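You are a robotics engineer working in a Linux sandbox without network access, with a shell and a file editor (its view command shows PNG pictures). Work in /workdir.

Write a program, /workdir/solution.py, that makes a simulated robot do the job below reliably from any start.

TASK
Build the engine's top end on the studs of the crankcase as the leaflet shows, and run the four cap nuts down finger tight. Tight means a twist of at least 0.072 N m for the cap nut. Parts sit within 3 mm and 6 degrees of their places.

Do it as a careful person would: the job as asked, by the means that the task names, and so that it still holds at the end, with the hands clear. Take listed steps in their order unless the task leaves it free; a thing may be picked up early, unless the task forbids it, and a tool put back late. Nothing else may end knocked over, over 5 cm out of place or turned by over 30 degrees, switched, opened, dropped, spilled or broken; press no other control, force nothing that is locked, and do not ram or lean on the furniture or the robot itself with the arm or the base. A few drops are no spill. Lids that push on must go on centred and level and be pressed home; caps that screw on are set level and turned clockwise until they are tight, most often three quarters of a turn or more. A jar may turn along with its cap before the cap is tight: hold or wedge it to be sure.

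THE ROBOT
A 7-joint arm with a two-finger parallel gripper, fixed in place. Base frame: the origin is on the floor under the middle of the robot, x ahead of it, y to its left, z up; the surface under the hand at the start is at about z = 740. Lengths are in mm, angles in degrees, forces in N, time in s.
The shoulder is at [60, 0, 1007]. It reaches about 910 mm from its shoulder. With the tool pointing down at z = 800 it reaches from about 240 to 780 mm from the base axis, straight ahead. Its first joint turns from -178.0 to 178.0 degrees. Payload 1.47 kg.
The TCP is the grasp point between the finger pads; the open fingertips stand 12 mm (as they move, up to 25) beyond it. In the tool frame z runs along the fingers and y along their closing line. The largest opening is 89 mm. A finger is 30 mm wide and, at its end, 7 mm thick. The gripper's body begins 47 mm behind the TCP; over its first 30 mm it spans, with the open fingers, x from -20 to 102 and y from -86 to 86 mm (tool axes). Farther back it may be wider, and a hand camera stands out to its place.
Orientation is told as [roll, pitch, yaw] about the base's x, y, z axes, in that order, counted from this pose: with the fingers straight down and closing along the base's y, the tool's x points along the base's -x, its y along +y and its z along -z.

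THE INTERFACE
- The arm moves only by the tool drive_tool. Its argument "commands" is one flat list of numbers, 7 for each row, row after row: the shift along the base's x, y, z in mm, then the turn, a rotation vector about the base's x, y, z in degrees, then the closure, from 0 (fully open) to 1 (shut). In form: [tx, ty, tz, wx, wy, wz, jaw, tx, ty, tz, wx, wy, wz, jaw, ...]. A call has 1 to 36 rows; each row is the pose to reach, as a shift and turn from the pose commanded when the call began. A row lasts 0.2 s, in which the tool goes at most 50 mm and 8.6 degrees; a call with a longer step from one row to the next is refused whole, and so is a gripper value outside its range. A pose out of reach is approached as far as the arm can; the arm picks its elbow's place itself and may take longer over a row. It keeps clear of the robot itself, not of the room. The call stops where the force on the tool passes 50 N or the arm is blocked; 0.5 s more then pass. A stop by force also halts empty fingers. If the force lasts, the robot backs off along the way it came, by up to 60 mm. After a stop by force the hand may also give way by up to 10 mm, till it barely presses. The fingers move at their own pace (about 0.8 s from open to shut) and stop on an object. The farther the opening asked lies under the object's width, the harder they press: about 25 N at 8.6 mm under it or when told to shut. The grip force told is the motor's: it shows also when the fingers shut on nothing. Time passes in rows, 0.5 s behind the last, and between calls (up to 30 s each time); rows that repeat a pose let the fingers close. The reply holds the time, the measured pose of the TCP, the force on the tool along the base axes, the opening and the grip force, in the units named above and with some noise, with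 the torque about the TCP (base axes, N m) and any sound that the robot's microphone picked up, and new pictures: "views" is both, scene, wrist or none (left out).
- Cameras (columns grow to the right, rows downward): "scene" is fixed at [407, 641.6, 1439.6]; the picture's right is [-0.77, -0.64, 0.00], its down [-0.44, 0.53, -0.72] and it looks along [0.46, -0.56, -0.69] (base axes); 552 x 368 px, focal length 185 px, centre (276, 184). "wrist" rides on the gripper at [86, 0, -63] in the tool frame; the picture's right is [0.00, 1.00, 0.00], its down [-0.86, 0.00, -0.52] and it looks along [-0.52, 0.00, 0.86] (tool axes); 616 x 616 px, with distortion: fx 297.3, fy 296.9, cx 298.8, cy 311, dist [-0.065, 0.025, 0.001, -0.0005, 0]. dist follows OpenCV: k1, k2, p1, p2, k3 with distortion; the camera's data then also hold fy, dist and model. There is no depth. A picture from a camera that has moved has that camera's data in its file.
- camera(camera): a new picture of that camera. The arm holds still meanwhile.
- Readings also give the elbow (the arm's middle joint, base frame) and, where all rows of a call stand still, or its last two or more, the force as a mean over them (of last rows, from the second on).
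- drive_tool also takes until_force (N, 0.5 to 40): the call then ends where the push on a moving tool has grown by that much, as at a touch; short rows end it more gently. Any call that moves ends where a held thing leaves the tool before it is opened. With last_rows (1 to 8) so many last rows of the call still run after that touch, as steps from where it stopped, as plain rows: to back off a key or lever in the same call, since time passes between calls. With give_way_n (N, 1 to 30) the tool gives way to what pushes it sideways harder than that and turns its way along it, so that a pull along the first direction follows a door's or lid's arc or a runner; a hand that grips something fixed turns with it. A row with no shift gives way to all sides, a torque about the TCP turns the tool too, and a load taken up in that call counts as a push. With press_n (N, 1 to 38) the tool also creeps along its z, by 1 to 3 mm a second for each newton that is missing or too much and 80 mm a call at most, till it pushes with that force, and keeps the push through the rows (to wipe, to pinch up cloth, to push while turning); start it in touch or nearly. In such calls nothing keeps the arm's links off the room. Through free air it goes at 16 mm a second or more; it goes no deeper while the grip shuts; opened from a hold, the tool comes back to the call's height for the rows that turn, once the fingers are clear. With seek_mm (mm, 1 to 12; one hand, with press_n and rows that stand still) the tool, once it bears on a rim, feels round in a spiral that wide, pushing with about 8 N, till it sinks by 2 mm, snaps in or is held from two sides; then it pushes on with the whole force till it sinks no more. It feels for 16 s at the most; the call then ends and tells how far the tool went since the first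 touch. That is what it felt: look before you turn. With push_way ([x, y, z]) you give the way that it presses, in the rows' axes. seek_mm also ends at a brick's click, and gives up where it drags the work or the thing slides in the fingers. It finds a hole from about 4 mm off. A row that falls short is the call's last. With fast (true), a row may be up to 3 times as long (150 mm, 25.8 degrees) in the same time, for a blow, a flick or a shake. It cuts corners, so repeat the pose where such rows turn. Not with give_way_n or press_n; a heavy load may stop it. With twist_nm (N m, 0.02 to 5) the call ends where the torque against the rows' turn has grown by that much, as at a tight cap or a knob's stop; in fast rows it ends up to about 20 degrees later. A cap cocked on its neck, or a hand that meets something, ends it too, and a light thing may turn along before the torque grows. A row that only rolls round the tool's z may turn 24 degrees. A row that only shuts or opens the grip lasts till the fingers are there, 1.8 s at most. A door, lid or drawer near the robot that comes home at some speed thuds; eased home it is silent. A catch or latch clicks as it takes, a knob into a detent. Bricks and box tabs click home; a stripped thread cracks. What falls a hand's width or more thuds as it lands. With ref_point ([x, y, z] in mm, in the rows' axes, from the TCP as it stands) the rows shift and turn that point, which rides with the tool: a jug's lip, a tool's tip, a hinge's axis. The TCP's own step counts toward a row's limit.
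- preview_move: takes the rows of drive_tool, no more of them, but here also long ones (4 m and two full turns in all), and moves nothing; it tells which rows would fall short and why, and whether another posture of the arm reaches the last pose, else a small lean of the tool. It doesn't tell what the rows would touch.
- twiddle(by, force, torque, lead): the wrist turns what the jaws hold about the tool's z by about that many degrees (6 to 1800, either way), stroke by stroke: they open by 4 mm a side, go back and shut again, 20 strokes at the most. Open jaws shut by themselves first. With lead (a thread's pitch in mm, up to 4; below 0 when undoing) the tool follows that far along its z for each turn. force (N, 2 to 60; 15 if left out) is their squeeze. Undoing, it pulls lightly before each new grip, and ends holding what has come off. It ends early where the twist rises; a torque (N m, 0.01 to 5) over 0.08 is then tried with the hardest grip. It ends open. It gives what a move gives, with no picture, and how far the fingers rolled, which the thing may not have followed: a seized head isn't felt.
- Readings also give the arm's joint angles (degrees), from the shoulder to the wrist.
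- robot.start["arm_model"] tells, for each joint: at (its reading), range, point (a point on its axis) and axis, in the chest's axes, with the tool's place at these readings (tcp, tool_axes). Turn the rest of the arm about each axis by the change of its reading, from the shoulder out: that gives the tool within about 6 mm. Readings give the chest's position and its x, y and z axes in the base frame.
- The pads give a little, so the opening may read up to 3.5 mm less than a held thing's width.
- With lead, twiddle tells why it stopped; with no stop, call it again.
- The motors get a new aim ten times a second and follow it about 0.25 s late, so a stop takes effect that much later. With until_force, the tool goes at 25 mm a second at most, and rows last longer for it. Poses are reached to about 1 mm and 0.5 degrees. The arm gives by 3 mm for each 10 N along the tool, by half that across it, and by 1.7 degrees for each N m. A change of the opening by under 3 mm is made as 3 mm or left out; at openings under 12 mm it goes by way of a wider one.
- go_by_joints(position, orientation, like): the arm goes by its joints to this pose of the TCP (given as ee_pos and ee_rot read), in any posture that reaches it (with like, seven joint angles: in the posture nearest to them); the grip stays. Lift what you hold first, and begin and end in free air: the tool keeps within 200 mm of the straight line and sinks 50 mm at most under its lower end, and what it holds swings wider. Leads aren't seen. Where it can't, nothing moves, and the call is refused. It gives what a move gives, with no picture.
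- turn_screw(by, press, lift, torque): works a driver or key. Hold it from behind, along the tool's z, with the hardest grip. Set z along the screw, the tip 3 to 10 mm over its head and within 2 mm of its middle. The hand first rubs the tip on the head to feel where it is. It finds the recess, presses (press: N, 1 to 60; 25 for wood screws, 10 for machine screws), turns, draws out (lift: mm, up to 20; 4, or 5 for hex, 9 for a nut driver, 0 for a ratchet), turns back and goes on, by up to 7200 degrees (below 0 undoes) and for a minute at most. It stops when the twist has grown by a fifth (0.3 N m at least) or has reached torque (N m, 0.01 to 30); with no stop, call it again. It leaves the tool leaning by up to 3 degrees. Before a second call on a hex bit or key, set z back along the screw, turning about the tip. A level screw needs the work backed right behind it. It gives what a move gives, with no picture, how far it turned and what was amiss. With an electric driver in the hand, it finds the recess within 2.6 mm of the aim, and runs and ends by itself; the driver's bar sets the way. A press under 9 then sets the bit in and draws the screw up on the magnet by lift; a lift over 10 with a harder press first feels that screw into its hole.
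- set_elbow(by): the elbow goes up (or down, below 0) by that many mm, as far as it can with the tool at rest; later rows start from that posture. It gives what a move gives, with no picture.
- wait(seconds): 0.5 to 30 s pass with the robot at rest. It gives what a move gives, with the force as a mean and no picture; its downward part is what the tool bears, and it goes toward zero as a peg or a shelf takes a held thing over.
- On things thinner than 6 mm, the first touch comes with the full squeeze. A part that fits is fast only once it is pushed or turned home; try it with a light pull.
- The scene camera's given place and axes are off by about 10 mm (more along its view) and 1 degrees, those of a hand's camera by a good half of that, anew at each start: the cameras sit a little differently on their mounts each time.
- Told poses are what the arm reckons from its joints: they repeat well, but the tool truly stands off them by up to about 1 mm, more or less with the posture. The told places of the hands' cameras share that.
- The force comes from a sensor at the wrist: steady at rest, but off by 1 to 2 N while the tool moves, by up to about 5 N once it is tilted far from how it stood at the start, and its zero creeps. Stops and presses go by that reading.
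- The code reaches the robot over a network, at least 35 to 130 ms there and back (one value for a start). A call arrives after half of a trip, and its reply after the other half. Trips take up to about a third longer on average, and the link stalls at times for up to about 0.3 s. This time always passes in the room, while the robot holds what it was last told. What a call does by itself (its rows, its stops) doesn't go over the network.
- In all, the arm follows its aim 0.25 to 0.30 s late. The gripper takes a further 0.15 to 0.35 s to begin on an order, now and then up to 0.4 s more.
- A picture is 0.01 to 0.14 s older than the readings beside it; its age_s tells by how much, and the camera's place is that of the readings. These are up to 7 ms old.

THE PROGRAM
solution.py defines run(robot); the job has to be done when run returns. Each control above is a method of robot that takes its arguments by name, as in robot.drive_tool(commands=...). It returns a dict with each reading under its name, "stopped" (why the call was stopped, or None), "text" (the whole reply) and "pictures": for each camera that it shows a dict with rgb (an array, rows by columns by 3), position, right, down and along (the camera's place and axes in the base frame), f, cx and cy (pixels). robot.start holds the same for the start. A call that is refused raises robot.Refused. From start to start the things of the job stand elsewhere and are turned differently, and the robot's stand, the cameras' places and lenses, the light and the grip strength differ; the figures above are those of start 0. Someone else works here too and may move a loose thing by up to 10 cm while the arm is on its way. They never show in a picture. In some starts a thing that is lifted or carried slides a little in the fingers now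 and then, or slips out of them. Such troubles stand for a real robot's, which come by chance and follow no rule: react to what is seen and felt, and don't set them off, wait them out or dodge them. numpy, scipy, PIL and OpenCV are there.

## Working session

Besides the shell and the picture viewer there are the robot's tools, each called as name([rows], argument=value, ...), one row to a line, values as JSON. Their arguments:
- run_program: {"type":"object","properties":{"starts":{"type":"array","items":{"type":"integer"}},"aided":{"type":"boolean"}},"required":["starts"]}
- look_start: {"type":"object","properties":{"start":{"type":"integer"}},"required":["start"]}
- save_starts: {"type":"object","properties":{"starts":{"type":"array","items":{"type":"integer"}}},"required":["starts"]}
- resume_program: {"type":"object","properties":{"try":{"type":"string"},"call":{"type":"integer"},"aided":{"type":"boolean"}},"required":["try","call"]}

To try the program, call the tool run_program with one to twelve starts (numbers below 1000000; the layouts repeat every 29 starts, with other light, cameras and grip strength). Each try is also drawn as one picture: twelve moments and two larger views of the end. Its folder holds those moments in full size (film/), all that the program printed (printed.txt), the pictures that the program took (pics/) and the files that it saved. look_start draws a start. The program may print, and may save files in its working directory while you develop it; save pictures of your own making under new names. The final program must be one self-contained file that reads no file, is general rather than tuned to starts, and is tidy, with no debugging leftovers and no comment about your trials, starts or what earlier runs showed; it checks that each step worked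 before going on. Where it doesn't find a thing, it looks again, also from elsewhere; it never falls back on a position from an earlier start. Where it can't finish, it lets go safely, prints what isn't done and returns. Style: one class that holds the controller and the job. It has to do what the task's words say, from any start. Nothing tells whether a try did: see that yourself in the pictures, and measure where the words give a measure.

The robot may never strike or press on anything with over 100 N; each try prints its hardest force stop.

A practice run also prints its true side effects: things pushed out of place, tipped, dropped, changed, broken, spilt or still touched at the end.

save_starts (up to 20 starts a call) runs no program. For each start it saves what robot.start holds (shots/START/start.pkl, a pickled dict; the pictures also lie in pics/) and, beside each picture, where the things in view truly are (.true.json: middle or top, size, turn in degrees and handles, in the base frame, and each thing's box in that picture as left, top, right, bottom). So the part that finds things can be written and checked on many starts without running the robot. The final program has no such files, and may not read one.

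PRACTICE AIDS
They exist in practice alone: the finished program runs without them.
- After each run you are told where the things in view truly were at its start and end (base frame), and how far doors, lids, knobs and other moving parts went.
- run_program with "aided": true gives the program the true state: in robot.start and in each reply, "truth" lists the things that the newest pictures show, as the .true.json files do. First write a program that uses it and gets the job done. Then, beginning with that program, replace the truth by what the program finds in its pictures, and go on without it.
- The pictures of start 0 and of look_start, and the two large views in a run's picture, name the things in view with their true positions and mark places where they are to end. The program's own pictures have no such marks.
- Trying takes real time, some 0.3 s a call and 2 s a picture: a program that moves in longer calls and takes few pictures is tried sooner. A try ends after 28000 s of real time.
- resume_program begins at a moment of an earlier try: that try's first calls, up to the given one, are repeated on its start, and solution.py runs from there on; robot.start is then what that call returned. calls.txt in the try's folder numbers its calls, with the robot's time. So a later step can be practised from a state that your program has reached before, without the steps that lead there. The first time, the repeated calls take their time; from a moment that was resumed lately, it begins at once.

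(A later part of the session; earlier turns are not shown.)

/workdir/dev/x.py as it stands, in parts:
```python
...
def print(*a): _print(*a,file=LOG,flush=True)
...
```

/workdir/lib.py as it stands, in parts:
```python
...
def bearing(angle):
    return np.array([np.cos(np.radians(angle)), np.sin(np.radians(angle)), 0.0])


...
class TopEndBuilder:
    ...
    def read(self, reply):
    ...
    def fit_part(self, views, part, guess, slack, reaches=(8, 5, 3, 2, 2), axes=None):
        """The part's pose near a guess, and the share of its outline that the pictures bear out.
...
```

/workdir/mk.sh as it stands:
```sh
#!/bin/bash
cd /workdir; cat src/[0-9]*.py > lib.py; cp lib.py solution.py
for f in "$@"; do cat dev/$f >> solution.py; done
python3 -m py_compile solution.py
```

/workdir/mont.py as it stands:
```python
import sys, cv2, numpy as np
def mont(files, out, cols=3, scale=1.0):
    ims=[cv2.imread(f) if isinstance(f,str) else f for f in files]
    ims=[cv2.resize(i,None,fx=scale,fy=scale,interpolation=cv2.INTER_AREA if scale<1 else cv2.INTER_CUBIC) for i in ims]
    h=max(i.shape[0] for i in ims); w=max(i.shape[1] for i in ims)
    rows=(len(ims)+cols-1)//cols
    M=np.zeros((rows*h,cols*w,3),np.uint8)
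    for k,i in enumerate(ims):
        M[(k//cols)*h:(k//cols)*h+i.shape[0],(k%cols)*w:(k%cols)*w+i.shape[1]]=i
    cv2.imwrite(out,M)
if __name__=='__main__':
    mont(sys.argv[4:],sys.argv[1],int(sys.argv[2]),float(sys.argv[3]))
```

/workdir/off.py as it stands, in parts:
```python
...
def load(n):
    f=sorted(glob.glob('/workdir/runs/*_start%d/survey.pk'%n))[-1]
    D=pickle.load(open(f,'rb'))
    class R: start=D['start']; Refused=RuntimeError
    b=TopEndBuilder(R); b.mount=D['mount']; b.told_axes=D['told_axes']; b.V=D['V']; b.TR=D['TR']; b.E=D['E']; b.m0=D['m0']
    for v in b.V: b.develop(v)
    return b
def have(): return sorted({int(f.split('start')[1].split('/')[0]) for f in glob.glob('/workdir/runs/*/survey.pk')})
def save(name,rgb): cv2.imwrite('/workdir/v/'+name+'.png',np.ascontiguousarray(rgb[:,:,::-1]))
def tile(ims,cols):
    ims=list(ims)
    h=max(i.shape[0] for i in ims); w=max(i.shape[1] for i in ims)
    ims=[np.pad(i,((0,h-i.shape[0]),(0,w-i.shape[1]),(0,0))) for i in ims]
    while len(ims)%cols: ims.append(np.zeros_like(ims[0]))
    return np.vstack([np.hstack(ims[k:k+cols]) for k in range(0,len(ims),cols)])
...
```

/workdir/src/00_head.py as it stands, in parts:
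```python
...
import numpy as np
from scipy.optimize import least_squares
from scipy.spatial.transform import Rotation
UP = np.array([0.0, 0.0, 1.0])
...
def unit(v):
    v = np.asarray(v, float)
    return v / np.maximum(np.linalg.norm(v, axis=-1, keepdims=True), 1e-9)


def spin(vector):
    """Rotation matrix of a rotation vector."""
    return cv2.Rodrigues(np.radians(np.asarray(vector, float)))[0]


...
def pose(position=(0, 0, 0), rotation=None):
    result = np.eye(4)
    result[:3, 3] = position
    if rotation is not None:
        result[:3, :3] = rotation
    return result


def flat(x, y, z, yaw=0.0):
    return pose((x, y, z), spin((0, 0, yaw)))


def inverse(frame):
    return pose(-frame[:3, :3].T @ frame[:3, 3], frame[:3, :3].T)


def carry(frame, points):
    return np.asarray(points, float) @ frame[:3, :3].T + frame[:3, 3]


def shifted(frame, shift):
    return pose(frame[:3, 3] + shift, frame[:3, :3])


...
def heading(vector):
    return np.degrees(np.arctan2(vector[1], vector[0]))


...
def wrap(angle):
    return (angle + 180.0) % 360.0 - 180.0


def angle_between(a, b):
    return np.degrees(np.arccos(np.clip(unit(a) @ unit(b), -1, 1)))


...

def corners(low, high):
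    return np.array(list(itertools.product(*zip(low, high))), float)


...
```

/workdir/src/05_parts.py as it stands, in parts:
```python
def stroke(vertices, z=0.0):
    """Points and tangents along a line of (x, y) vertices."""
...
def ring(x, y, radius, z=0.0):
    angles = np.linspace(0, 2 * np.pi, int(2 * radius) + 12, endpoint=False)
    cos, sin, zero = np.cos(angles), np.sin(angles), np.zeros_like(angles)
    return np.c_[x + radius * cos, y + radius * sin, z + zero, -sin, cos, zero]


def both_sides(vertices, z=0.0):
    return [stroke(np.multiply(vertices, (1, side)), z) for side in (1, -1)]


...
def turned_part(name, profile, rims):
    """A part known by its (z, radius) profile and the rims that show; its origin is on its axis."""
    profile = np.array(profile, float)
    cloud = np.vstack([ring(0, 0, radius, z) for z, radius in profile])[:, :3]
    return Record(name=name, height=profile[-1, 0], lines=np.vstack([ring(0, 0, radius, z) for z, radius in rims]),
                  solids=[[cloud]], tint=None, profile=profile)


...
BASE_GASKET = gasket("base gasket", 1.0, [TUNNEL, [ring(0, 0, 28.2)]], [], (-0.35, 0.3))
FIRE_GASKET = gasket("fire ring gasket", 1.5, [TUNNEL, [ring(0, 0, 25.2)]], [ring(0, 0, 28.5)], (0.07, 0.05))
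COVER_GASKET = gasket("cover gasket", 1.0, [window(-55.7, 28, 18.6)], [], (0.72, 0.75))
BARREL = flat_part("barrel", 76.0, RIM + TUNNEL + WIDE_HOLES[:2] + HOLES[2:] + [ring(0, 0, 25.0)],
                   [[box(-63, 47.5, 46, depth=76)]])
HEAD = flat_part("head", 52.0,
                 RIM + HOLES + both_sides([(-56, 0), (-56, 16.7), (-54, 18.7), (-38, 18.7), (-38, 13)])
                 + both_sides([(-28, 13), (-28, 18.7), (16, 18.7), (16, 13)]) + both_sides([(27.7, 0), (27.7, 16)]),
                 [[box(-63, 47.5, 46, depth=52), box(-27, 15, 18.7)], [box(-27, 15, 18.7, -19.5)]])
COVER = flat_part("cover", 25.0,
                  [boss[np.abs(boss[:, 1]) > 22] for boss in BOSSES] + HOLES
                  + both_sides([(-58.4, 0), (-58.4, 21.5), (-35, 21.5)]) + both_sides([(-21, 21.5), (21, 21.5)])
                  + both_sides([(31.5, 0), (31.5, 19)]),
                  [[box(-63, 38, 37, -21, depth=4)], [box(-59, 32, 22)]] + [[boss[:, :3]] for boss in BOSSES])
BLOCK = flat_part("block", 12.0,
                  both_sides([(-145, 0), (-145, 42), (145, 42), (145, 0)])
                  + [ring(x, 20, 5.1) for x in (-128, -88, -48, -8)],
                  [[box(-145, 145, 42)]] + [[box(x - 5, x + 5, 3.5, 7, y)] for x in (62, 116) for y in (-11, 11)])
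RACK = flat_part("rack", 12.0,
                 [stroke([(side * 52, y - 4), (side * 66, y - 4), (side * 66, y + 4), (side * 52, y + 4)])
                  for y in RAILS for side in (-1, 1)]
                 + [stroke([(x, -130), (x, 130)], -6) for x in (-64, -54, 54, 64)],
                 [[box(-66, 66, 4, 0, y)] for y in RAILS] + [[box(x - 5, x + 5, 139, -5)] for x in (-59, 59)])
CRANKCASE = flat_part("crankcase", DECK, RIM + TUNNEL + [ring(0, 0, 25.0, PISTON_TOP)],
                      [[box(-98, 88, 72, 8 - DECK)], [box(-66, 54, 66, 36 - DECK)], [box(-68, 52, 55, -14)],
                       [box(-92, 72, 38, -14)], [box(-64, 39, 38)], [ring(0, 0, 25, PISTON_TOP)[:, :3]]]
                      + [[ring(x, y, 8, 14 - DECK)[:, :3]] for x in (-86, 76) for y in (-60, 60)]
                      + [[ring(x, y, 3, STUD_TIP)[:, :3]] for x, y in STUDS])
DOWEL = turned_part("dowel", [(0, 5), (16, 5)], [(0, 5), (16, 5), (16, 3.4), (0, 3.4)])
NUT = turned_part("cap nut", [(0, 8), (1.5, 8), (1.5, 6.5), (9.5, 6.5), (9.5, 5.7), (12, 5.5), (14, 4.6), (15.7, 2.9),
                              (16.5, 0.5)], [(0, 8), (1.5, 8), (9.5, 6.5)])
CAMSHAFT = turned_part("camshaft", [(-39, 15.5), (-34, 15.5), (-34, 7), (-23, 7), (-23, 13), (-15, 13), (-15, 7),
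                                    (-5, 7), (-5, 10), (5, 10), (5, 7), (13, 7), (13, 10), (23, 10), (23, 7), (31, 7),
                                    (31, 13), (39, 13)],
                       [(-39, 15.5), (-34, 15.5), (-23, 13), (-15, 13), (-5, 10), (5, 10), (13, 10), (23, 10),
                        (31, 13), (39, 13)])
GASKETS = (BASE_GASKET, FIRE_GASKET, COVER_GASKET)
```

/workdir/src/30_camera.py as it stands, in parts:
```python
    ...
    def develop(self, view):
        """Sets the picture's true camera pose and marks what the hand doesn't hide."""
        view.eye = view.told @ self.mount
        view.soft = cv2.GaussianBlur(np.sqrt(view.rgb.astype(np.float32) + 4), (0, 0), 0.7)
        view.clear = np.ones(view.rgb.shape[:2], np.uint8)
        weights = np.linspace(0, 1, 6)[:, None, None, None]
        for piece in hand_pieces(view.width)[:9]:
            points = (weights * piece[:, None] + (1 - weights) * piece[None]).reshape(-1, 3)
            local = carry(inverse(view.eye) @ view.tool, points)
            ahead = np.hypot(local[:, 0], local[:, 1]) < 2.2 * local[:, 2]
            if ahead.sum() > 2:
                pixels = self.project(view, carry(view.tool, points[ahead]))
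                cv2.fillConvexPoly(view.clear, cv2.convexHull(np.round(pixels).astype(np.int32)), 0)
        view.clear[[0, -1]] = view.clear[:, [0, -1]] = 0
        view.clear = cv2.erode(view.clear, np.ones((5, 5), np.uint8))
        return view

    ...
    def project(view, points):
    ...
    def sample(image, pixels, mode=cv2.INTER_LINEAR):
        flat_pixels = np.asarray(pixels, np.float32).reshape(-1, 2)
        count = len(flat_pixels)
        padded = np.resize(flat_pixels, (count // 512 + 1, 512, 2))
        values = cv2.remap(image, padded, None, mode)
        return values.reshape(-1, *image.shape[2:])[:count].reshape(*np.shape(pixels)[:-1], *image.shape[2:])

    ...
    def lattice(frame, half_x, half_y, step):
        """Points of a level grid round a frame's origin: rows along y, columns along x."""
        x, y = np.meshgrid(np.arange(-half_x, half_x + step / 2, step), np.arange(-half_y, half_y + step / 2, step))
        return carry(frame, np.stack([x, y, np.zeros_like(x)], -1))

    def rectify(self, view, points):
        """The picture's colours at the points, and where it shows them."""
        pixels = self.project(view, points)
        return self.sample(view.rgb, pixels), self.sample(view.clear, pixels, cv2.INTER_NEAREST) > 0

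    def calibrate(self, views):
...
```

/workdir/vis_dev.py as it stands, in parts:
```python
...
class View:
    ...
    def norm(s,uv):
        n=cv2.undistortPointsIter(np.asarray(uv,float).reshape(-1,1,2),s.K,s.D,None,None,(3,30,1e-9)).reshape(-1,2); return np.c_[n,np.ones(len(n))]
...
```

View /workdir/v/a.png

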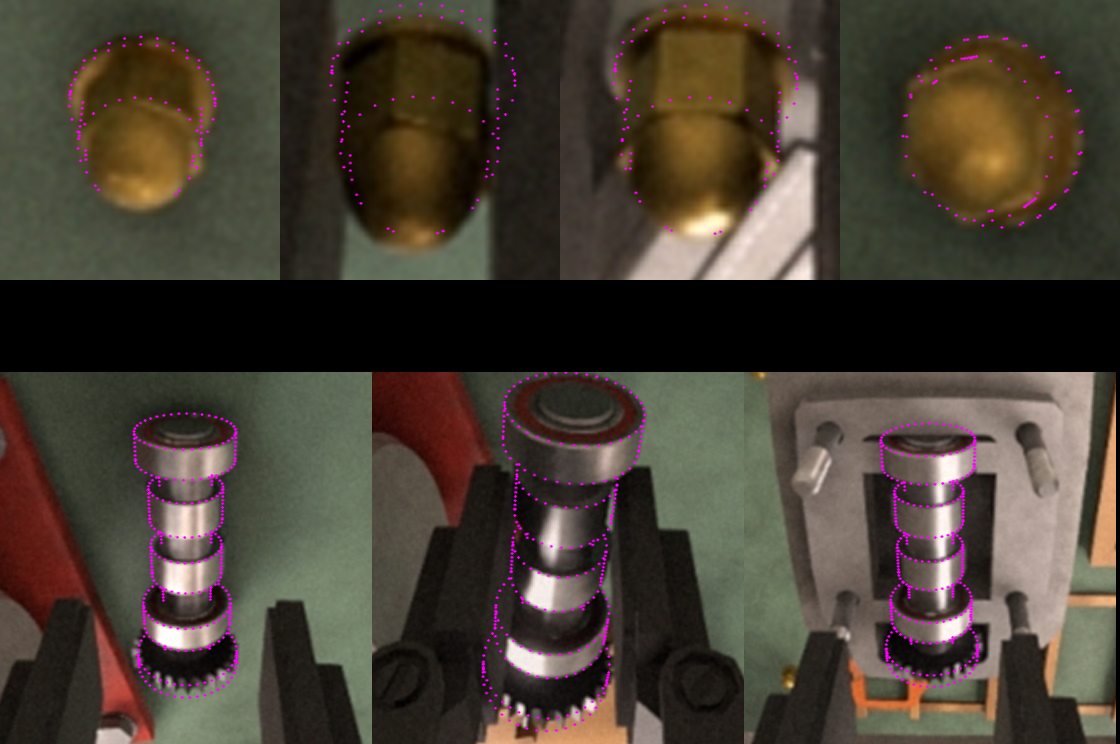

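```bash
cd /workdir; python3 - <<'E'
s=open('src/05_parts.py').read()
i=s.index('NUT = '); j=s.index('CAMSHAFT = ')
s=s[:i]+'''NUT = turned_part("cap nut", [(0, 7.7), (1.5, 7.7), (1.5, 6.5), (9.5, 6.5), (9.5, 6), (10.5, 6), (12.8, 5.55),
                              (14.7, 4.25), (16, 2.3), (16.5, 0.3)], [(0, 7.7), (1.5, 7.7), (9.5, 6.5)])
'''+s[j:]
open('src/05_parts.py','w').write(s)
s=open('src/30_camera.py').read()
s=s.replace('''        view.clear = np.ones(''','''        view.tint = -np.diff(np.log(view.soft ** 2), axis=-1)
        view.brass = np.clip((view.tint[..., 1] - np.maximum(np.abs(view.tint[..., 0]), 0.2) - 0.15) / 0.2, 0, 1)
        view.clear = np.ones(''')
s=s.replace('''        """Sets the picture's true camera pose and marks what the hand doesn't hide."""''','''        """Sets the camera's true pose, the colours as log ratios (red to green, green to blue), and the
        mask of what the hand doesn't hide."""''')
s=s.replace('''    def rectify(self, view, points):
        """The picture's colours at the points, and where it shows them."""
        pixels = self.project(view, points)
        return self.sample(view.rgb, pixels), self.sample(view.clear, pixels, cv2.INTER_NEAREST) > 0
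''','''    def rectify(self, view, points, layer="rgb"):
        """A layer of the picture at the points, and where it shows them."""
        pixels = self.project(view, points)
        return self.sample(getattr(view, layer), pixels), self.sample(view.clear, pixels, cv2.INTER_NEAREST) > 0
''')
open('src/30_camera.py','w').write(s)
s=open('src/00_head.py').read()
s=s.replace("from scipy.optimize import least_squares","from scipy import fft\nfrom scipy.optimize import least_squares")
s=s.replace('''def corners(low, high):''','''def disc(radius):
    x, y = np.mgrid[-int(radius):int(radius) + 1, -int(radius):int(radius) + 1]
    return (np.hypot(x, y) <= radius + 0.25).astype(np.uint8)


def peaks(score, radius, least):
    """Indices of the local maxima above a level, the highest first."""
    score = score.astype(np.float32)
    tops = np.argwhere((score > least) & (score >= cv2.dilate(score, disc(radius))))
    return [tuple(top) for top in tops[np.argsort(-score[tuple(tops.T)])]]


def corners(low, high):''')
open('src/00_head.py','w').write(s)
E
cat > src/45_relief.py <<'E'

    # ------------------------------------------------------------------ the relief of the bench

    def cells(self, points):
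        """Column and row in the relief, which has a cell for each square millimetre."""
        return carry(inverse(self.area), points)[..., :2] + AREA

    def lookup(self, relief, points):
        cells = np.clip(np.round(self.cells(points)).astype(int), 0, 2 * AREA)
        return relief[cells[..., 1], cells[..., 0]]

    def relief(self, without=()):
        """The height of whatever stands at each place."""
        heights = self.ground.copy()
        for thing in self.things:
            if any(thing is other for other in without):
                continue
            for solid in thing.part.solids:
                clouds = [carry(thing.pose, cloud) for cloud in solid]
                outlines = [cv2.convexHull(np.round(16 * self.cells(cloud)).astype(np.int32)) for cloud in clouds]
                left, low, width, height = np.array(cv2.boundingRect(outlines[0])) // 16 + (0, 0, 2, 2)
                patch = heights[max(low, 0):max(low + height, 0), max(left, 0):max(left + width, 0)]
                if patch.size:
                    outlines = [outline - 16 * np.int32([max(left, 0), max(low, 0)]) for outline in outlines]
                    top = cv2.fillPoly(np.zeros_like(patch), outlines, clouds[0][:, 2].max(), shift=4)
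                    np.maximum(patch, top, out=patch)
        return heights

    def in_sight(self, relief, eye, point):
        """Whether nothing in the relief stands between the eye and the point."""
        ray = point + np.arange(14, np.linalg.norm(eye - point), 4.0)[:, None] * unit(eye - point)
        return np.all(self.lookup(relief, ray) < ray[:, 2])

    def chart_clutter(self, views):
        """Enters all that is neither bare bench nor a known thing: the leaflets, far off, and low clutter."""
        grid = self.lattice(self.area, *AREA, 4)
        bare = np.zeros(grid.shape[:2], np.uint8)
        for view in views:
            tint, seen = self.rectify(view, grid, "tint")
            bare += seen & (tint[..., 0] < 0.5 * tint[..., 1] - 0.13)
        self.ground[:] = self.bench
        known = cv2.dilate((self.lookup(self.relief(), grid) > self.bench).astype(np.uint8), disc(3))
        other = cv2.morphologyEx(((bare < 2) & (known == 0)).astype(np.uint8), cv2.MORPH_OPEN, disc(2))
        heights = 22.0 * other
        far = cv2.morphologyEx(other, cv2.MORPH_OPEN, disc(8)) * (np.arange(len(grid))[:, None] * 4 - AREA[1] > 150)
        slope = np.cumsum(np.maximum.accumulate(far, 0), 0) * 4 / np.tan(np.radians(LEAFLET_LEAN))
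        heights = np.maximum(heights, np.minimum(slope, LEAFLET_HEIGHT))
        self.ground[:] = self.bench + cv2.resize(heights, self.ground.shape[::-1], interpolation=cv2.INTER_NEAREST)
E
cat > src/50_finding.py <<'E'

    # ------------------------------------------------------------------ finding things

    def showing(self, views, point, relief=None, most=4):
        """The views that show a point best."""
        relief = self.relief() if relief is None else relief
        good = [view for view in views if self.rectify(view, point[None])[1][0]
                and self.in_sight(relief, view.eye[:3, 3], point)]
        return sorted(good, key=lambda view: np.linalg.norm(view.eye[:3, 3] - point))[:most]

    def blend_views(self, views, grid, measure):
        """The mean of measure(view) over a grid; a view counts the more, the more steeply it looks."""
        total, count = 0, 1e-3
        for view in views:
            values, seen = measure(view)
            weight = cv2.erode(seen.astype(np.uint8), disc(3)) * unit(view.eye[:3, 3] - grid)[..., 2] ** 6
            total, count = total + weight * values, count + weight
        return total / count

    def match_lines(self, views, zone, level, lines):
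        """Poses at which a level pattern of lines agrees with the edges seen, the best first."""
        grid = self.lattice(pose(np.r_[zone.centre[:2], level]), *zone.half, 2)

        def directions(view):
            image, seen = self.rectify(view, grid, "soft")
            slope = cv2.Sobel(image, -1, 1, 0) + 1j * cv2.Sobel(image, -1, 0, 1)
            doubled = np.sum(slope ** 2, -1)
            return doubled / (np.abs(doubled) + 8), seen

        field = self.blend_views(views, grid, directions)
        field = cv2.GaussianBlur(field.real, (0, 0), 0.7) + 1j * cv2.GaussianBlur(field.imag, (0, 0), 0.7)
        size = [fft.next_fast_len(length + 40) for length in field.shape]
        spectrum = fft.fft2(field.astype(np.complex64), size)
        points, tangents = lines[:, 0] + 1j * lines[:, 1], lines[:, 3] + 1j * lines[:, 4]
        best, yaws = np.zeros(field.shape), np.zeros(field.shape)
        for yaw in np.arange(0, 360, min(6, 240 / np.abs(points).max())):
            turn = np.exp(1j * np.radians(yaw))
            pattern, cells = np.zeros(size, np.complex64), np.round(points * turn / 2)
            np.add.at(pattern, (cells.imag.astype(int), cells.real.astype(int)), -(tangents * turn) ** 2 / len(points))
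            score = fft.ifft2(spectrum * fft.fft2(pattern).conj()).real[:len(field), :field.shape[1]]
            yaws[score > best] = yaw
            best = np.maximum(best, score)
        return [flat(*grid[top], yaws[top]) for top in peaks(best, 8, 0.08)]

    def tint_of(self, views, frame):
        """The colour of a gasket's two long sides."""
        spots = carry(frame, [(x, y, 0) for x in range(-14, 15, 4) for y in (-33, 33)])
        samples = [tint[seen] for tint, seen in (self.rectify(view, spots, "tint") for view in views)]
        return np.median(np.vstack(samples + [np.zeros((1, 2))]), 0)

    def weigh(self, views, part, guess, slack):
        """A thing fitted near a guess; its score tells how well the pictures bear it out."""
        if part is NUT:
            return self.weigh_nut(views, guess)
        frame, score = self.fit_part(views, part, guess, slack)
        if part.tint is not None and np.linalg.norm(self.tint_of(views, frame) - part.tint) > 0.25:
            score = 0.0
        return Record(part=part, pose=frame, score=score)

    def weigh_nut(self, views, guess):
        """Tries the ways a nut can stand or lie round the guess's middle against the brass in the pictures."""
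        middle = carry(guess, (0, 0, 7))
        cloud = NUT.solids[0][0] - (0, 0, 7)
        pieces = [cloud[cloud[:, 2] < -5], cloud[np.hypot(cloud[:, 0], cloud[:, 1]) < 7]]
        patches = []
        for view in views:
            centre = self.project(view, middle)
            step = view.lens[0, 0] / carry(inverse(view.eye), middle)[2] / 2
            pixels = centre + step * np.moveaxis(np.mgrid[-40:41, -40:41][::-1], 0, -1)
            patches.append((view, centre, step, self.sample(view.brass, pixels),
                            self.sample(view.clear, pixels, cv2.INTER_NEAREST)))

        def overlap(rotation, shift):
            shared = either = 1e-6
            for view, centre, step, brass, seen in patches:
                shape = np.zeros(brass.shape, np.uint8)
                for piece in pieces:
                    pixels = (self.project(view, middle + shift + piece @ rotation.T) - centre) / step + 40
                    cv2.fillConvexPoly(shape, cv2.convexHull(np.int32(16 * pixels + 0.5)), 255, cv2.LINE_AA, 4)
                shape = shape / 255
                shared += np.sum(seen * np.minimum(shape, brass))
                either += np.sum(seen * np.maximum(shape, brass))
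            return shared / either

        def climb(tilt, values, steps):
            def rate(trial):
                return overlap(spin((0, 0, 8 * trial[3])) @ spin((0, tilt, 0)), trial[:3])

            best = rate(values)
            for step in steps:
                for change in np.vstack([np.eye(4), -np.eye(4)])[[0, 4, 1, 5, 2, 6, 3, 7][:8 if tilt % 180 else 6]]:
                    while (score := rate(values + step * change)) > best:
                        values, best = values + step * change, score
            return best, tilt, values

        centred = climb(0, np.zeros(4), (3, 1.5))[2]
        lying = max((climb(NUT_LYING, centred + (0, 0, 0, yaw / 8), (1,)) for yaw in range(0, 360, 45)),
                    key=lambda result: result[0])
        score, tilt, values = max((climb(tilt, values, (1, 0.5, 0.5, 0.25)) for tilt, values in
                                   ((0, centred), (180, centred), lying[1:])), key=lambda result: result[0])
        rotation = spin((0, 0, 8 * values[3])) @ spin((0, tilt, 0))
        return Record(part=NUT, pose=pose(middle + values[:3] - 7 * rotation[:, 2], rotation), score=score)

    def spot_nuts(self, views, zone, relief):
        grid = self.lattice(pose(zone.centre), *zone.half, 2)
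        guesses = []
        for level in (self.bench + 7, self.bench + 19):
            grid[..., 2] = level
            brass = self.blend_views(views, grid, lambda view: self.rectify(view, grid, "brass"))
            score = cv2.GaussianBlur(brass, (0, 0), 1.5) - 2 * cv2.GaussianBlur(brass, (0, 0), 7)
            guesses += [(score[top], pose(grid[top] - 7 * UP)) for top in peaks(score, 5, 0.1)]
        return [guess for _, guess in sorted(guesses, key=lambda guess: -guess[0])]

    def spot_dowels(self, views, zone, relief):
        """Looks for a bright rim round a dark bore, a dowel's height over whatever can bear it."""
        grid = self.lattice(pose(zone.centre), *zone.half, 1)
        support = self.lookup(relief, grid) - self.bench
        rim = np.round(ring(0, 0, 4.2)[::2, :2]).astype(int)

        def rims(view):
            image, seen = self.rectify(view, grid, "soft")
            light = np.log(image.sum(-1) + 1)
            bore = cv2.blur(light, (3, 3))
            around = np.sort([np.roll(light, step, (0, 1)) for step in rim], 0)
            return np.clip(around[1] - bore, 0, 0.3), seen

        guesses = []
        for level in (0, 8, 12.5):
            grid[..., 2] = self.bench + level + DOWEL.height
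            bears = cv2.dilate((np.abs(support - level) < 3).astype(np.uint8), disc(2))
            score = self.blend_views(views, grid, rims) * bears
            guesses += [(score[top], pose(grid[top] - DOWEL.height * UP)) for top in peaks(score, 6, 0.03)]
        return [guess for _, guess in sorted(guesses, key=lambda guess: -guess[0])]

    def spot_camshaft(self, views, zone, relief):
        """Looks for its pattern of bands, as they show from above."""
        bands = [stroke([(z, -0.6 * radius), (z, 0.6 * radius)]) for z, radius in CAMSHAFT.profile if radius > 7]
        sides = [line for start, end in CAMSHAFT.profile.reshape(-1, 2, 2) for line in both_sides([start, end])]
        found = [self.match_lines(views, zone, self.bench + level + 5, np.vstack(bands + sides))[:3]
                 for level in (15, 27)]
        return [guess @ pose(-5 * UP, spin((0, turn, 0))) for guess in sum(found, []) for turn in (90, -90)]

    def spot(self, views, part, zone, relief):
        """Guesses of where a part may be, the likeliest first."""
        if part is NUT or part is DOWEL or part is CAMSHAFT:
            spotter = {NUT.name: self.spot_nuts, DOWEL.name: self.spot_dowels, CAMSHAFT.name: self.spot_camshaft}
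            return spotter[part.name](views, zone, relief)[:14]
        level = self.bench + part.height + (RACK.height if part.tint else 0)
        return self.match_lines(views, zone, level, part.lines)[:5]

    def detect(self, views, part, zone, count=1):
        """Up to `count` things of a kind in a zone, besides the known ones."""
        relief, found = self.relief(), []
        for guess in self.spot(views, part, zone, relief):
            near = self.showing(views, self.middle(part, guess), relief)
            if near:
                tilt = 8 if part is CAMSHAFT else 0.5
                found.append(self.weigh(near, part, guess, (3, 3, 4 if part is CAMSHAFT else 1.5, tilt, tilt, 4)))
        chosen = []
        for thing in sorted(found, key=lambda thing: -thing.score):
            middle = self.middle(part, thing.pose)
            if all(np.linalg.norm(middle - self.middle(part, other.pose)) > 11 for other in chosen + self.things
                   if other.part is part):
                chosen.append(thing)
        return chosen[:count]

    @staticmethod
    def middle(part, frame):
        return carry(frame, (0, 0, 0 if part.profile is None else part.profile[[0, -1], 0].mean()))
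E
python3 - <<'E'
s=open('/workdir/src/05_parts.py').read()
s=s.replace("GASKETS = (","NUT_LYING = 98.0\nLEAFLET_LEAN, LEAFLET_HEIGHT = 26.0, 270.0\nAREA = np.array([560, 460])\nGASKETS = (")
open('/workdir/src/05_parts.py','w').write(s)
E
cat >> off.py <<'E'
PARTS={'base gasket':BASE_GASKET,'fire ring gasket':FIRE_GASKET,'cover gasket':COVER_GASKET,'new cylinder barrel':BARREL,'new cylinder head':HEAD,'finned cam cover':COVER,'hollow dowel':DOWEL,'cap nut':NUT,'new camshaft':CAMSHAFT,'dowel block':BLOCK,'gasket rest':RACK}
def truecentre(b,t):
    if t.part.profile is not None: return b.middle(t.part,t.pose)
    off={BARREL.name:7.9,HEAD.name:7.9,BLOCK.name:0,RACK.name:0}.get(t.part.name,12.4)
    return carry(t.pose,(-off,0,-t.part.height/2))
def compare(b,t,TR):
    c=truecentre(b,t); T=[q for q in TR if PARTS.get(q['name']) is t.part]
    if not T: return None,None
    q=min(T,key=lambda q:np.linalg.norm(q['centre']-c)); return c-q['centre'],q
E
./mk.sh
cat > /tmp/det.py <<'E'
import sys; sys.path.insert(0,'/workdir')
from off import *
np.set_printoptions(precision=1,suppress=True,linewidth=200)
for n in map(int,sys.argv[1:]):
    b=load(n); t0=time.time()
    b.area=b.E; b.ground=np.full((2*AREA[1]+1,2*AREA[0]+1),740,np.float32)
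    E,sh=b.fit_part(b.V[-4:],CRANKCASE,shifted(b.E,UP*100),(6,6,1,.1,.1,3),(12,8,5,3,2))
    b.things=[Record(part=CRANKCASE,pose=E)]
    ext=np.abs(carry(pose(rotation=b.E[:3,:3]),corners((-400,-330,0),(400,330,0)))).max(0)[:2]
    zone=Record(centre=b.E[:3,3],half=ext.round())
    V=b.V[4:]
    print('start',n,'engine',round(sh,2),E[:3,3])
    for part,cnt in ((BLOCK,1),(RACK,1),(BARREL,1),(HEAD,1),(COVER,1),(BASE_GASKET,1),(FIRE_GASKET,1),(COVER_GASKET,1),(CAMSHAFT,1),(NUT,4),(DOWEL,4)):
        t1=time.time(); F=b.detect(V,part,zone,cnt+1); b.things+=F[:cnt]; s=''
        for k,t in enumerate(F):
            d,q=compare(b,t,b.TR)
            if k>=cnt: s+=' next %.2f'%t.score; continue
            s+=' | %.2f %s'%(t.score,d if d is not None else '?')
            if part is NUT and q: s+=' %d/%d'%(angle_between(t.pose[:3,2],UP),q['tilt'])
            if part is CAMSHAFT: s+=' dyaw %d'%wrap(heading(t.pose[:3,2])-q['yaw'])
        print('  %-9s %.1fs'%(part.name[:9],time.time()-t1),s)
    b.chart_clutter(b.V); H=b.relief()
    cv2.imwrite('/workdir/v/map%d.png'%n,cv2.applyColorMap(np.clip(np.sqrt(H-740)*16,0,255).astype(np.uint8),cv2.COLORMAP_TURBO)[::-1])
E
python3 /tmp/det.py 0 1
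```

```text
start 0 engine 0.8 [479.8 200.6 840.4]
  block     1.1s  | 0.99 [ 0.1  0.4 -1.9] next 0.80
  rack      1.1s  | 0.76 [-0.8  0.   0.2] next 0.67
  barrel    0.6s  | 0.85 [-0.7 -0.5  0.2] next 0.42
  head      0.6s  | 0.94 [0.5 0.7 0.7] next 0.47
  cover     0.7s  | 0.88 [-0.2  0.9  1.4] next 0.58
  base gask 0.6s  | 0.90 [-0.3  0.4  0.4] next 0.00
  fire ring 0.7s  | 0.87 [-0.5 -0.   0.4] next 0.40
  cover gas 0.7s  | 0.91 [-0.7  0.5  0.4] next 0.53
  camshaft  1.2s  | 0.59 [-0.1  0.3 -2.5] dyaw 0 next 0.46
  cap nut   2.5s  | 0.89 [-0.  1.  1.] 0/0 | 0.88 [-0.3  0.5  1.2] 0/0 | 0.86 [-0.5  1.   0.8] 0/0 | 0.83 [ -0.5   0.5 -10.5] 180/0 next 0.38
  dowel     4.5s  | 0.62 [-1.   0.7 -0.7] | 0.58 [ 0.8  0.4 -0.5] | 0.54 [ 3.1  0.3 -1.3] | 0.53 [-0.8  1.   1.5] next 0.53
start 1 engine 0.83 [ 529.9 -149.7  840.2]
  block     1.0s  | 0.99 [ 0.1  0.  -2. ] next 0.81
  rack      1.2s  | 0.75 [-0.5 -0.7  0.2] next 0.64
  barrel    0.6s  | 0.99 [-0.2  0.2  0.7] next 0.47
  head      0.6s  | 0.96 [-0.4  0.   1.1] next 0.48
  cover     0.6s  | 0.93 [-0.4  0.5  1.1] next 0.67
  base gask 0.8s  | 0.89 [-0.3 -0.   0.1] next 0.00
  fire ring 0.7s  | 0.90 [-0.2 -0.5  0.2] next 0.45
  cover gas 0.7s  | 0.95 [-0.2  0.1  0.4] next 0.54
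  camshaft  1.3s  | 0.51 [ -56.9 -112.7    4.5] dyaw 128 next 0.43
  cap nut   2.4s  | 0.89 [-0.5 -0.5  0.5] 0/0 | 0.79 [-0.3 -1.5  1.5] 180/180 | 0.68 [-0.8  0.3  1.2] 0/0 | 0.64 [-0.8 -0.7  3. ] 0/0 next 0.35
  dowel     4.2s  | 0.68 [ 1.7 -1.2  0.2] | 0.65 [-0.1  0.5  0.7] | 0.64 [-0.4 -0.7  0.5] | 0.61 [-0.2  0.5  0. ] next 0.59
```

```bash
cd /workdir; python3 - <<'E'
s=open('src/50_finding.py').read()
s=s.replace('''        if part.tint is not None and np.linalg.norm(self.tint_of(views, frame) - part.tint) > 0.25:
            score = 0.0
        return Record(part=part, pose=frame, score=score)
''','''        if part.tint is not None and np.linalg.norm(self.tint_of(views, frame) - part.tint) > 0.25:
            score = 0.0
        if part.profile is not None:
            score *= np.clip(np.mean([self.contrast(view, part, frame) for view in views]) / 0.3, 0, 1)
        return Record(part=part, pose=frame, score=score)

    def contrast(self, view, part, frame):
        """How much darker a dowel's bore is than its rim, or the camshaft's sprocket than its bands."""
        def light(points):
            return 2 * np.log(self.rectify(view, carry(frame, points), "soft")[0].sum(-1) + 1)

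        eye = carry(inverse(frame), view.eye[:3, 3])
        if part is DOWEL:
            end = DOWEL.height * (eye[2] > 0)
            return np.percentile(light(ring(0, 0, 4.2, end)[:, :3]), 25) - light(ring(0, 0, 1.2, end)[:, :3]).mean()
        middles = part.profile.reshape(-1, 2, 2).mean(1)
        levels = np.mean([light(np.c_[middles[:, 1:] * bearing(heading(eye) + turn)[:2], middles[:, 0]])
                          for turn in (-25, 0, 25)], 0)
        return min(levels[2::2].min() - levels[0], 2 * (levels[2::2].mean() - levels[1::2].mean()))
''')
s=s.replace("self.in_sight(relief, view.eye[:3, 3], point)]","self.in_sight(relief, view.eye[:3, 3], point + 8 * UP)]")
s=s.replace("np.vstack(bands + sides))[:3]","np.vstack(bands + sides))")
s=s.replace('''        return [guess @ pose(-5 * UP, spin((0, turn, 0))) for guess in sum(found, []) for turn in (90, -90)]
''','''        free = [guess for pair in zip(*found) for guess in pair if self.lookup(relief, guess[:3, 3]) < self.bench + 20]
        return [guess @ pose(-5 * UP, spin((0, 90, 0))) for guess in free]
''')
s=s.replace("            if near:\n","            if len(near) > 1:\n")
open('src/50_finding.py','w').write(s)
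s=open('/tmp/det.py').read()
s=s.replace("        print('  %-9s","        if part in (NUT,DOWEL,CAMSHAFT) or F[0].score<.72 or np.abs(compare(b,F[0],b.TR)[0]).max()>2.6: print('  %-9s")
s=s.replace("if part in (NUT,DOWEL,CAMSHAFT) or","if part.profile is not None or")
s=s.replace("s+=' | %.2f %s'%(t.score,d if d is not None else '?')","s+=' | %.2f %s'%(t.score,('%.1f'%np.linalg.norm(d) if np.linalg.norm(d)<2.5 else d) if d is not None else '?')")
open('/tmp/det.py','w').write(s)
E
./mk.sh; (python3 /tmp/det.py 0 1 2 3 4 5 6 7 > /tmp/o1 2>&1 &  python3 /tmp/det.py 8 10 12 14 16 17 18 19 > /tmp/o2 2>&1; wait); cat /tmp/o1 /tmp/o2
```

```text
start 0 engine 0.8 [479.8 200.6 840.4]
  camshaft  1.4s  | 0.59 2.5 dyaw 0 next 0.00
  cap nut   2.5s  | 0.89 1.4 0/0 | 0.88 1.4 0/0 | 0.86 1.4 0/0 | 0.83 [ -0.5   0.5 -10.5] 180/0 next 0.38
  dowel     4.9s  | 0.62 1.4 | 0.58 1.0 | 0.53 2.0 | 0.21 [-32.6 129.1  11.7] next 0.09
start 1 engine 0.83 [ 529.9 -149.7  840.2]
  camshaft  1.4s  | 0.00 [165.2 560.5   1.3] dyaw -146 next 0.00
  cap nut   2.4s  | 0.89 0.9 0/0 | 0.79 2.1 180/180 | 0.64 [-0.8 -0.7  3. ] 0/0 | 0.61 1.5 0/0 next 0.36
  dowel     5.0s  | 0.65 0.8 | 0.64 0.9 | 0.61 0.5 | 0.00 2.1 next 0.00
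start 2 engine 0.83 [268.9 480.9 840.6]
  rack      1.8s  | 0.71 1.1 next 0.59
  camshaft  2.0s  | 0.34 [ 220.6 -185.4    1.2] dyaw 100 next 0.08
  cap nut   2.4s  | 0.85 1.5 0/0 | 0.79 0.7 0/0 | 0.78 1.6 0/0 | 0.71 2.0 0/0 next 0.28
  dowel     7.8s  | 0.82 1.0 | 0.67 0.6 | 0.66 0.2 | 0.60 0.9 next 0.39
start 3 engine 0.82 [529.9 150.5 839.7]
  block     1.0s  | 0.99 [ 0.1  0.5 -2.7] next 0.79
  rack      1.0s  | 0.71 0.9 next 0.64
  camshaft  1.4s  | 0.47 [ 2.4 -5.5 -1.1] dyaw 3 next 0.02
  cap nut   2.5s  | 0.89 0.8 0/0 | 0.85 2.0 0/0 | 0.80 1.1 0/9 | 0.74 1.1 0/0 next 0.43
  dowel     3.7s  | 0.69 0.9 | 0.64 1.3 | 0.61 0.6 | 0.57 1.4 next 0.09
start 4 engine 0.82 [530.9  50.  839.9]
  rack      1.0s  | 0.59 [ 1.3 -1.6 -1.8] next 0.36
  barrel    0.6s  | 0.58 1.4 next 0.33
  camshaft  1.3s  | 0.11 [193.2  38.5  -0.8] dyaw 141 next 0.09
  cap nut   2.5s  | 0.84 1.3 98/101 | 0.81 2.4 0/0 | 0.74 1.8 98/100 | 0.70 2.2 98/100 next 0.19
  dowel     3.6s  | 0.62 [ 1.5 -2.6 -0.1] | 0.61 1.7 | 0.55 1.1 | 0.51 2.3 next 0.02
start 5 engine 0.83 [479.8 400.4 839.9]
  block     1.0s  | 0.98 [-0.   0.2 -2.9] next 0.73
  camshaft  1.3s  | 0.69 0.6 dyaw 0 next 0.06
  cap nut   2.5s  | 0.90 0.8 0/0 | 0.87 1.4 98/95 | 0.87 0.9 0/0 | 0.83 0.6 0/0 next 0.17
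  dowel     3.8s  | 0.81 0.7 | 0.74 0.5 | 0.73 1.1 | 0.70 0.4 next 0.04
start 6 engine 0.83 [ 479.7 -349.4  840. ]
  camshaft  1.2s  | 0.34 [-216.2 -257.6   -1. ] dyaw 110 next 0.17
  cap nut   2.5s  | 0.88 1.0 0/0 | 0.88 1.0 0/0 | 0.85 0.9 0/0 | 0.67 1.9 98/101 next 0.15
  dowel     3.9s  | 0.74 0.7 | 0.63 1.0 | 0.60 1.0 | 0.52 1.4 next 0.05
start 7 engine 0.86 [480.   99.8 840.7]
  camshaft  1.4s  | 0.23 [ -27.8 -209.5    2.9] dyaw 141 next 0.00
  cap nut   2.4s  | 0.91 1.1 0/0 | 0.90 1.0 0/0 | 0.87 0.2 0/0 | 0.79 0.8 0/0 next 0.30
  dowel     4.3s  | 0.74 0.6 | 0.73 0.2 | 0.56 1.0 | 0.09 [ -5.2 123.2  12.3] next 0.02
start 8 engine 0.87 [530.1  49.5 840.5]
  block     1.0s  | 0.94 [ 0.5 -0.4 -2.6] next 0.73
  rack      1.0s  | 0.69 1.3 next 0.56
  camshaft  1.5s  | 0.14 [ 488.1 -298.2    9.2] dyaw -44 next 0.08
  cap nut   2.5s  | 0.89 1.3 0/0 | 0.84 1.3 98/100 | 0.83 0.8 98/101 | 0.67 0.8 0/0 next 0.29
  dowel     4.2s  | 0.69 1.1 | 0.68 1.9 | 0.61 1.7 | 0.59 1.5 next 0.03
start 10 engine 0.82 [409.4 339.8 840.2]
  barrel    1.1s  | 0.63 1.4 next 0.39
  camshaft  2.4s  | 0.31 [ 4.8  5.  -0.9] dyaw 0 next 0.13
  cap nut   2.6s  | 0.86 1.2 0/0 | 0.85 0.8 0/0 | 0.82 0.9 0/0 | 0.74 [-3.3  0.3 -0.7] 98/0 next 0.16
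  dowel     7.7s  | 0.57 0.9 | 0.57 1.7 | 0.55 1.9 | 0.49 [ 0.4  2.4 -0.9] next 0.27
start 12 engine 0.85 [622.2  57.  840.2]
  camshaft  2.2s  | 0.21 [280.7 -45.    1.3] dyaw 4 next 0.12
  cap nut   2.8s  | 0.88 1.2 0/0 | 0.83 1.0 0/0 | 0.83 0.9 0/0 | 0.67 1.7 98/100 next 0.15
  dowel     7.8s  | 0.79 0.6 | 0.79 0.7 | 0.75 0.6 | 0.54 1.8 next 0.11
start 14 engine 0.84 [480.  400.  839.7]
  block     1.0s  | 0.97 [ 0.2 -0.2 -3. ] next 0.76
  camshaft  1.3s  | 0.44 [ 4.6 -0.2 -5.3] dyaw 4 next 0.00
  cap nut   2.5s  | 0.89 0.2 0/0 | 0.81 1.8 98/101 | 0.76 1.0 0/0 | 0.73 0.7 98/101 next 0.18
  dowel     3.9s  | 0.66 1.0 | 0.65 0.7 | 0.65 0.6 | 0.65 0.8 next 0.07
start 16 engine 0.87 [529.9  50.  840.4]
  camshaft  1.5s  | 0.63 1.2 dyaw 0 next 0.09
  cap nut   2.4s  | 0.83 0.7 0/0 | 0.76 2.5 0/0 | 0.74 1.8 98/101 | 0.74 1.0 0/0 next 0.38
  dowel     4.1s  | 0.83 0.7 | 0.76 0.4 | 0.70 0.9 | 0.62 1.1 next 0.09
start 17 engine 0.82 [622.2 197.1 840.3]
  barrel    1.1s  | 0.64 1.2 next 0.36
  camshaft  2.0s  | 0.37 [ 440.7 -112.2    0.8] dyaw -176 next 0.00
  cap nut   2.6s  | 0.89 1.2 0/0 | 0.87 1.5 0/0 | 0.84 1.6 98/95 | 0.77 1.5 0/0 next 0.39
  dowel     8.0s  | 0.69 1.5 | 0.68 2.0 | 0.67 1.4 | 0.36 [-353.3 -280.5   -0.7] next 0.33
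start 18 engine 0.84 [657.5  92.  839.6]
  block     1.8s  | 0.99 [ 0.4 -0.3 -2.8] next 0.80
  rack      1.8s  | 0.72 1.2 next 0.60
  camshaft  2.1s  | 0.51 [ 4.9  5.  -3.1] dyaw 2 next 0.38
  cap nut   2.7s  | 0.89 0.5 0/0 | 0.88 0.8 0/0 | 0.78 0.8 0/0 | 0.76 0.8 0/0 next 0.29
  dowel     8.3s  | 0.80 0.9 | 0.77 0.9 | 0.75 0.7 | 0.64 [-1.2 -2.1 -1.3] next 0.45
start 19 engine 0.85 [268.6 551.5 839.8]
  block     1.6s  | 0.99 [-0.1  0.5 -2.8] next 0.75
  camshaft  2.0s  | 0.14 [ 229.3 -388.     0.3] dyaw -19 next 0.12
  cap nut   2.8s  | 0.90 0.7 0/0 | 0.90 1.1 0/0 | 0.88 0.6 0/0 | 0.87 0.3 0/0 next 0.22
  dowel     7.9s  | 0.78 0.5 | 0.73 0.5 | 0.69 0.3 | 0.63 0.3 next 0.58
```

```bash
cd /workdir; cat > /tmp/a.py <<'E'
import sys; sys.path.insert(0,'/workdir')
from off import *
ims=[]
for n in have():
    b=load(n); t=[t for t in b.TR if 'camshaft' in t['name']][0]
    F=flat(*t['centre'],t['yaw']); G=b.lattice(shifted(F,UP*8),55,28,1)
    im=np.stack([b.blend_views(b.V[4:],G,lambda v:(lambda r:(r[0][...,k].astype(float),r[1]))(b.rectify(v,G))) for k in range(3)],-1)
    im=cv2.resize(im.astype(np.uint8),None,fx=2.8,fy=2.8,interpolation=cv2.INTER_CUBIC); cv2.putText(im,str(n),(2,14),0,.5,(255,255,0)); ims.append(im)
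save('a',tile(ims,4))
E
python3 /tmp/a.py
```

```text
(no output)
```

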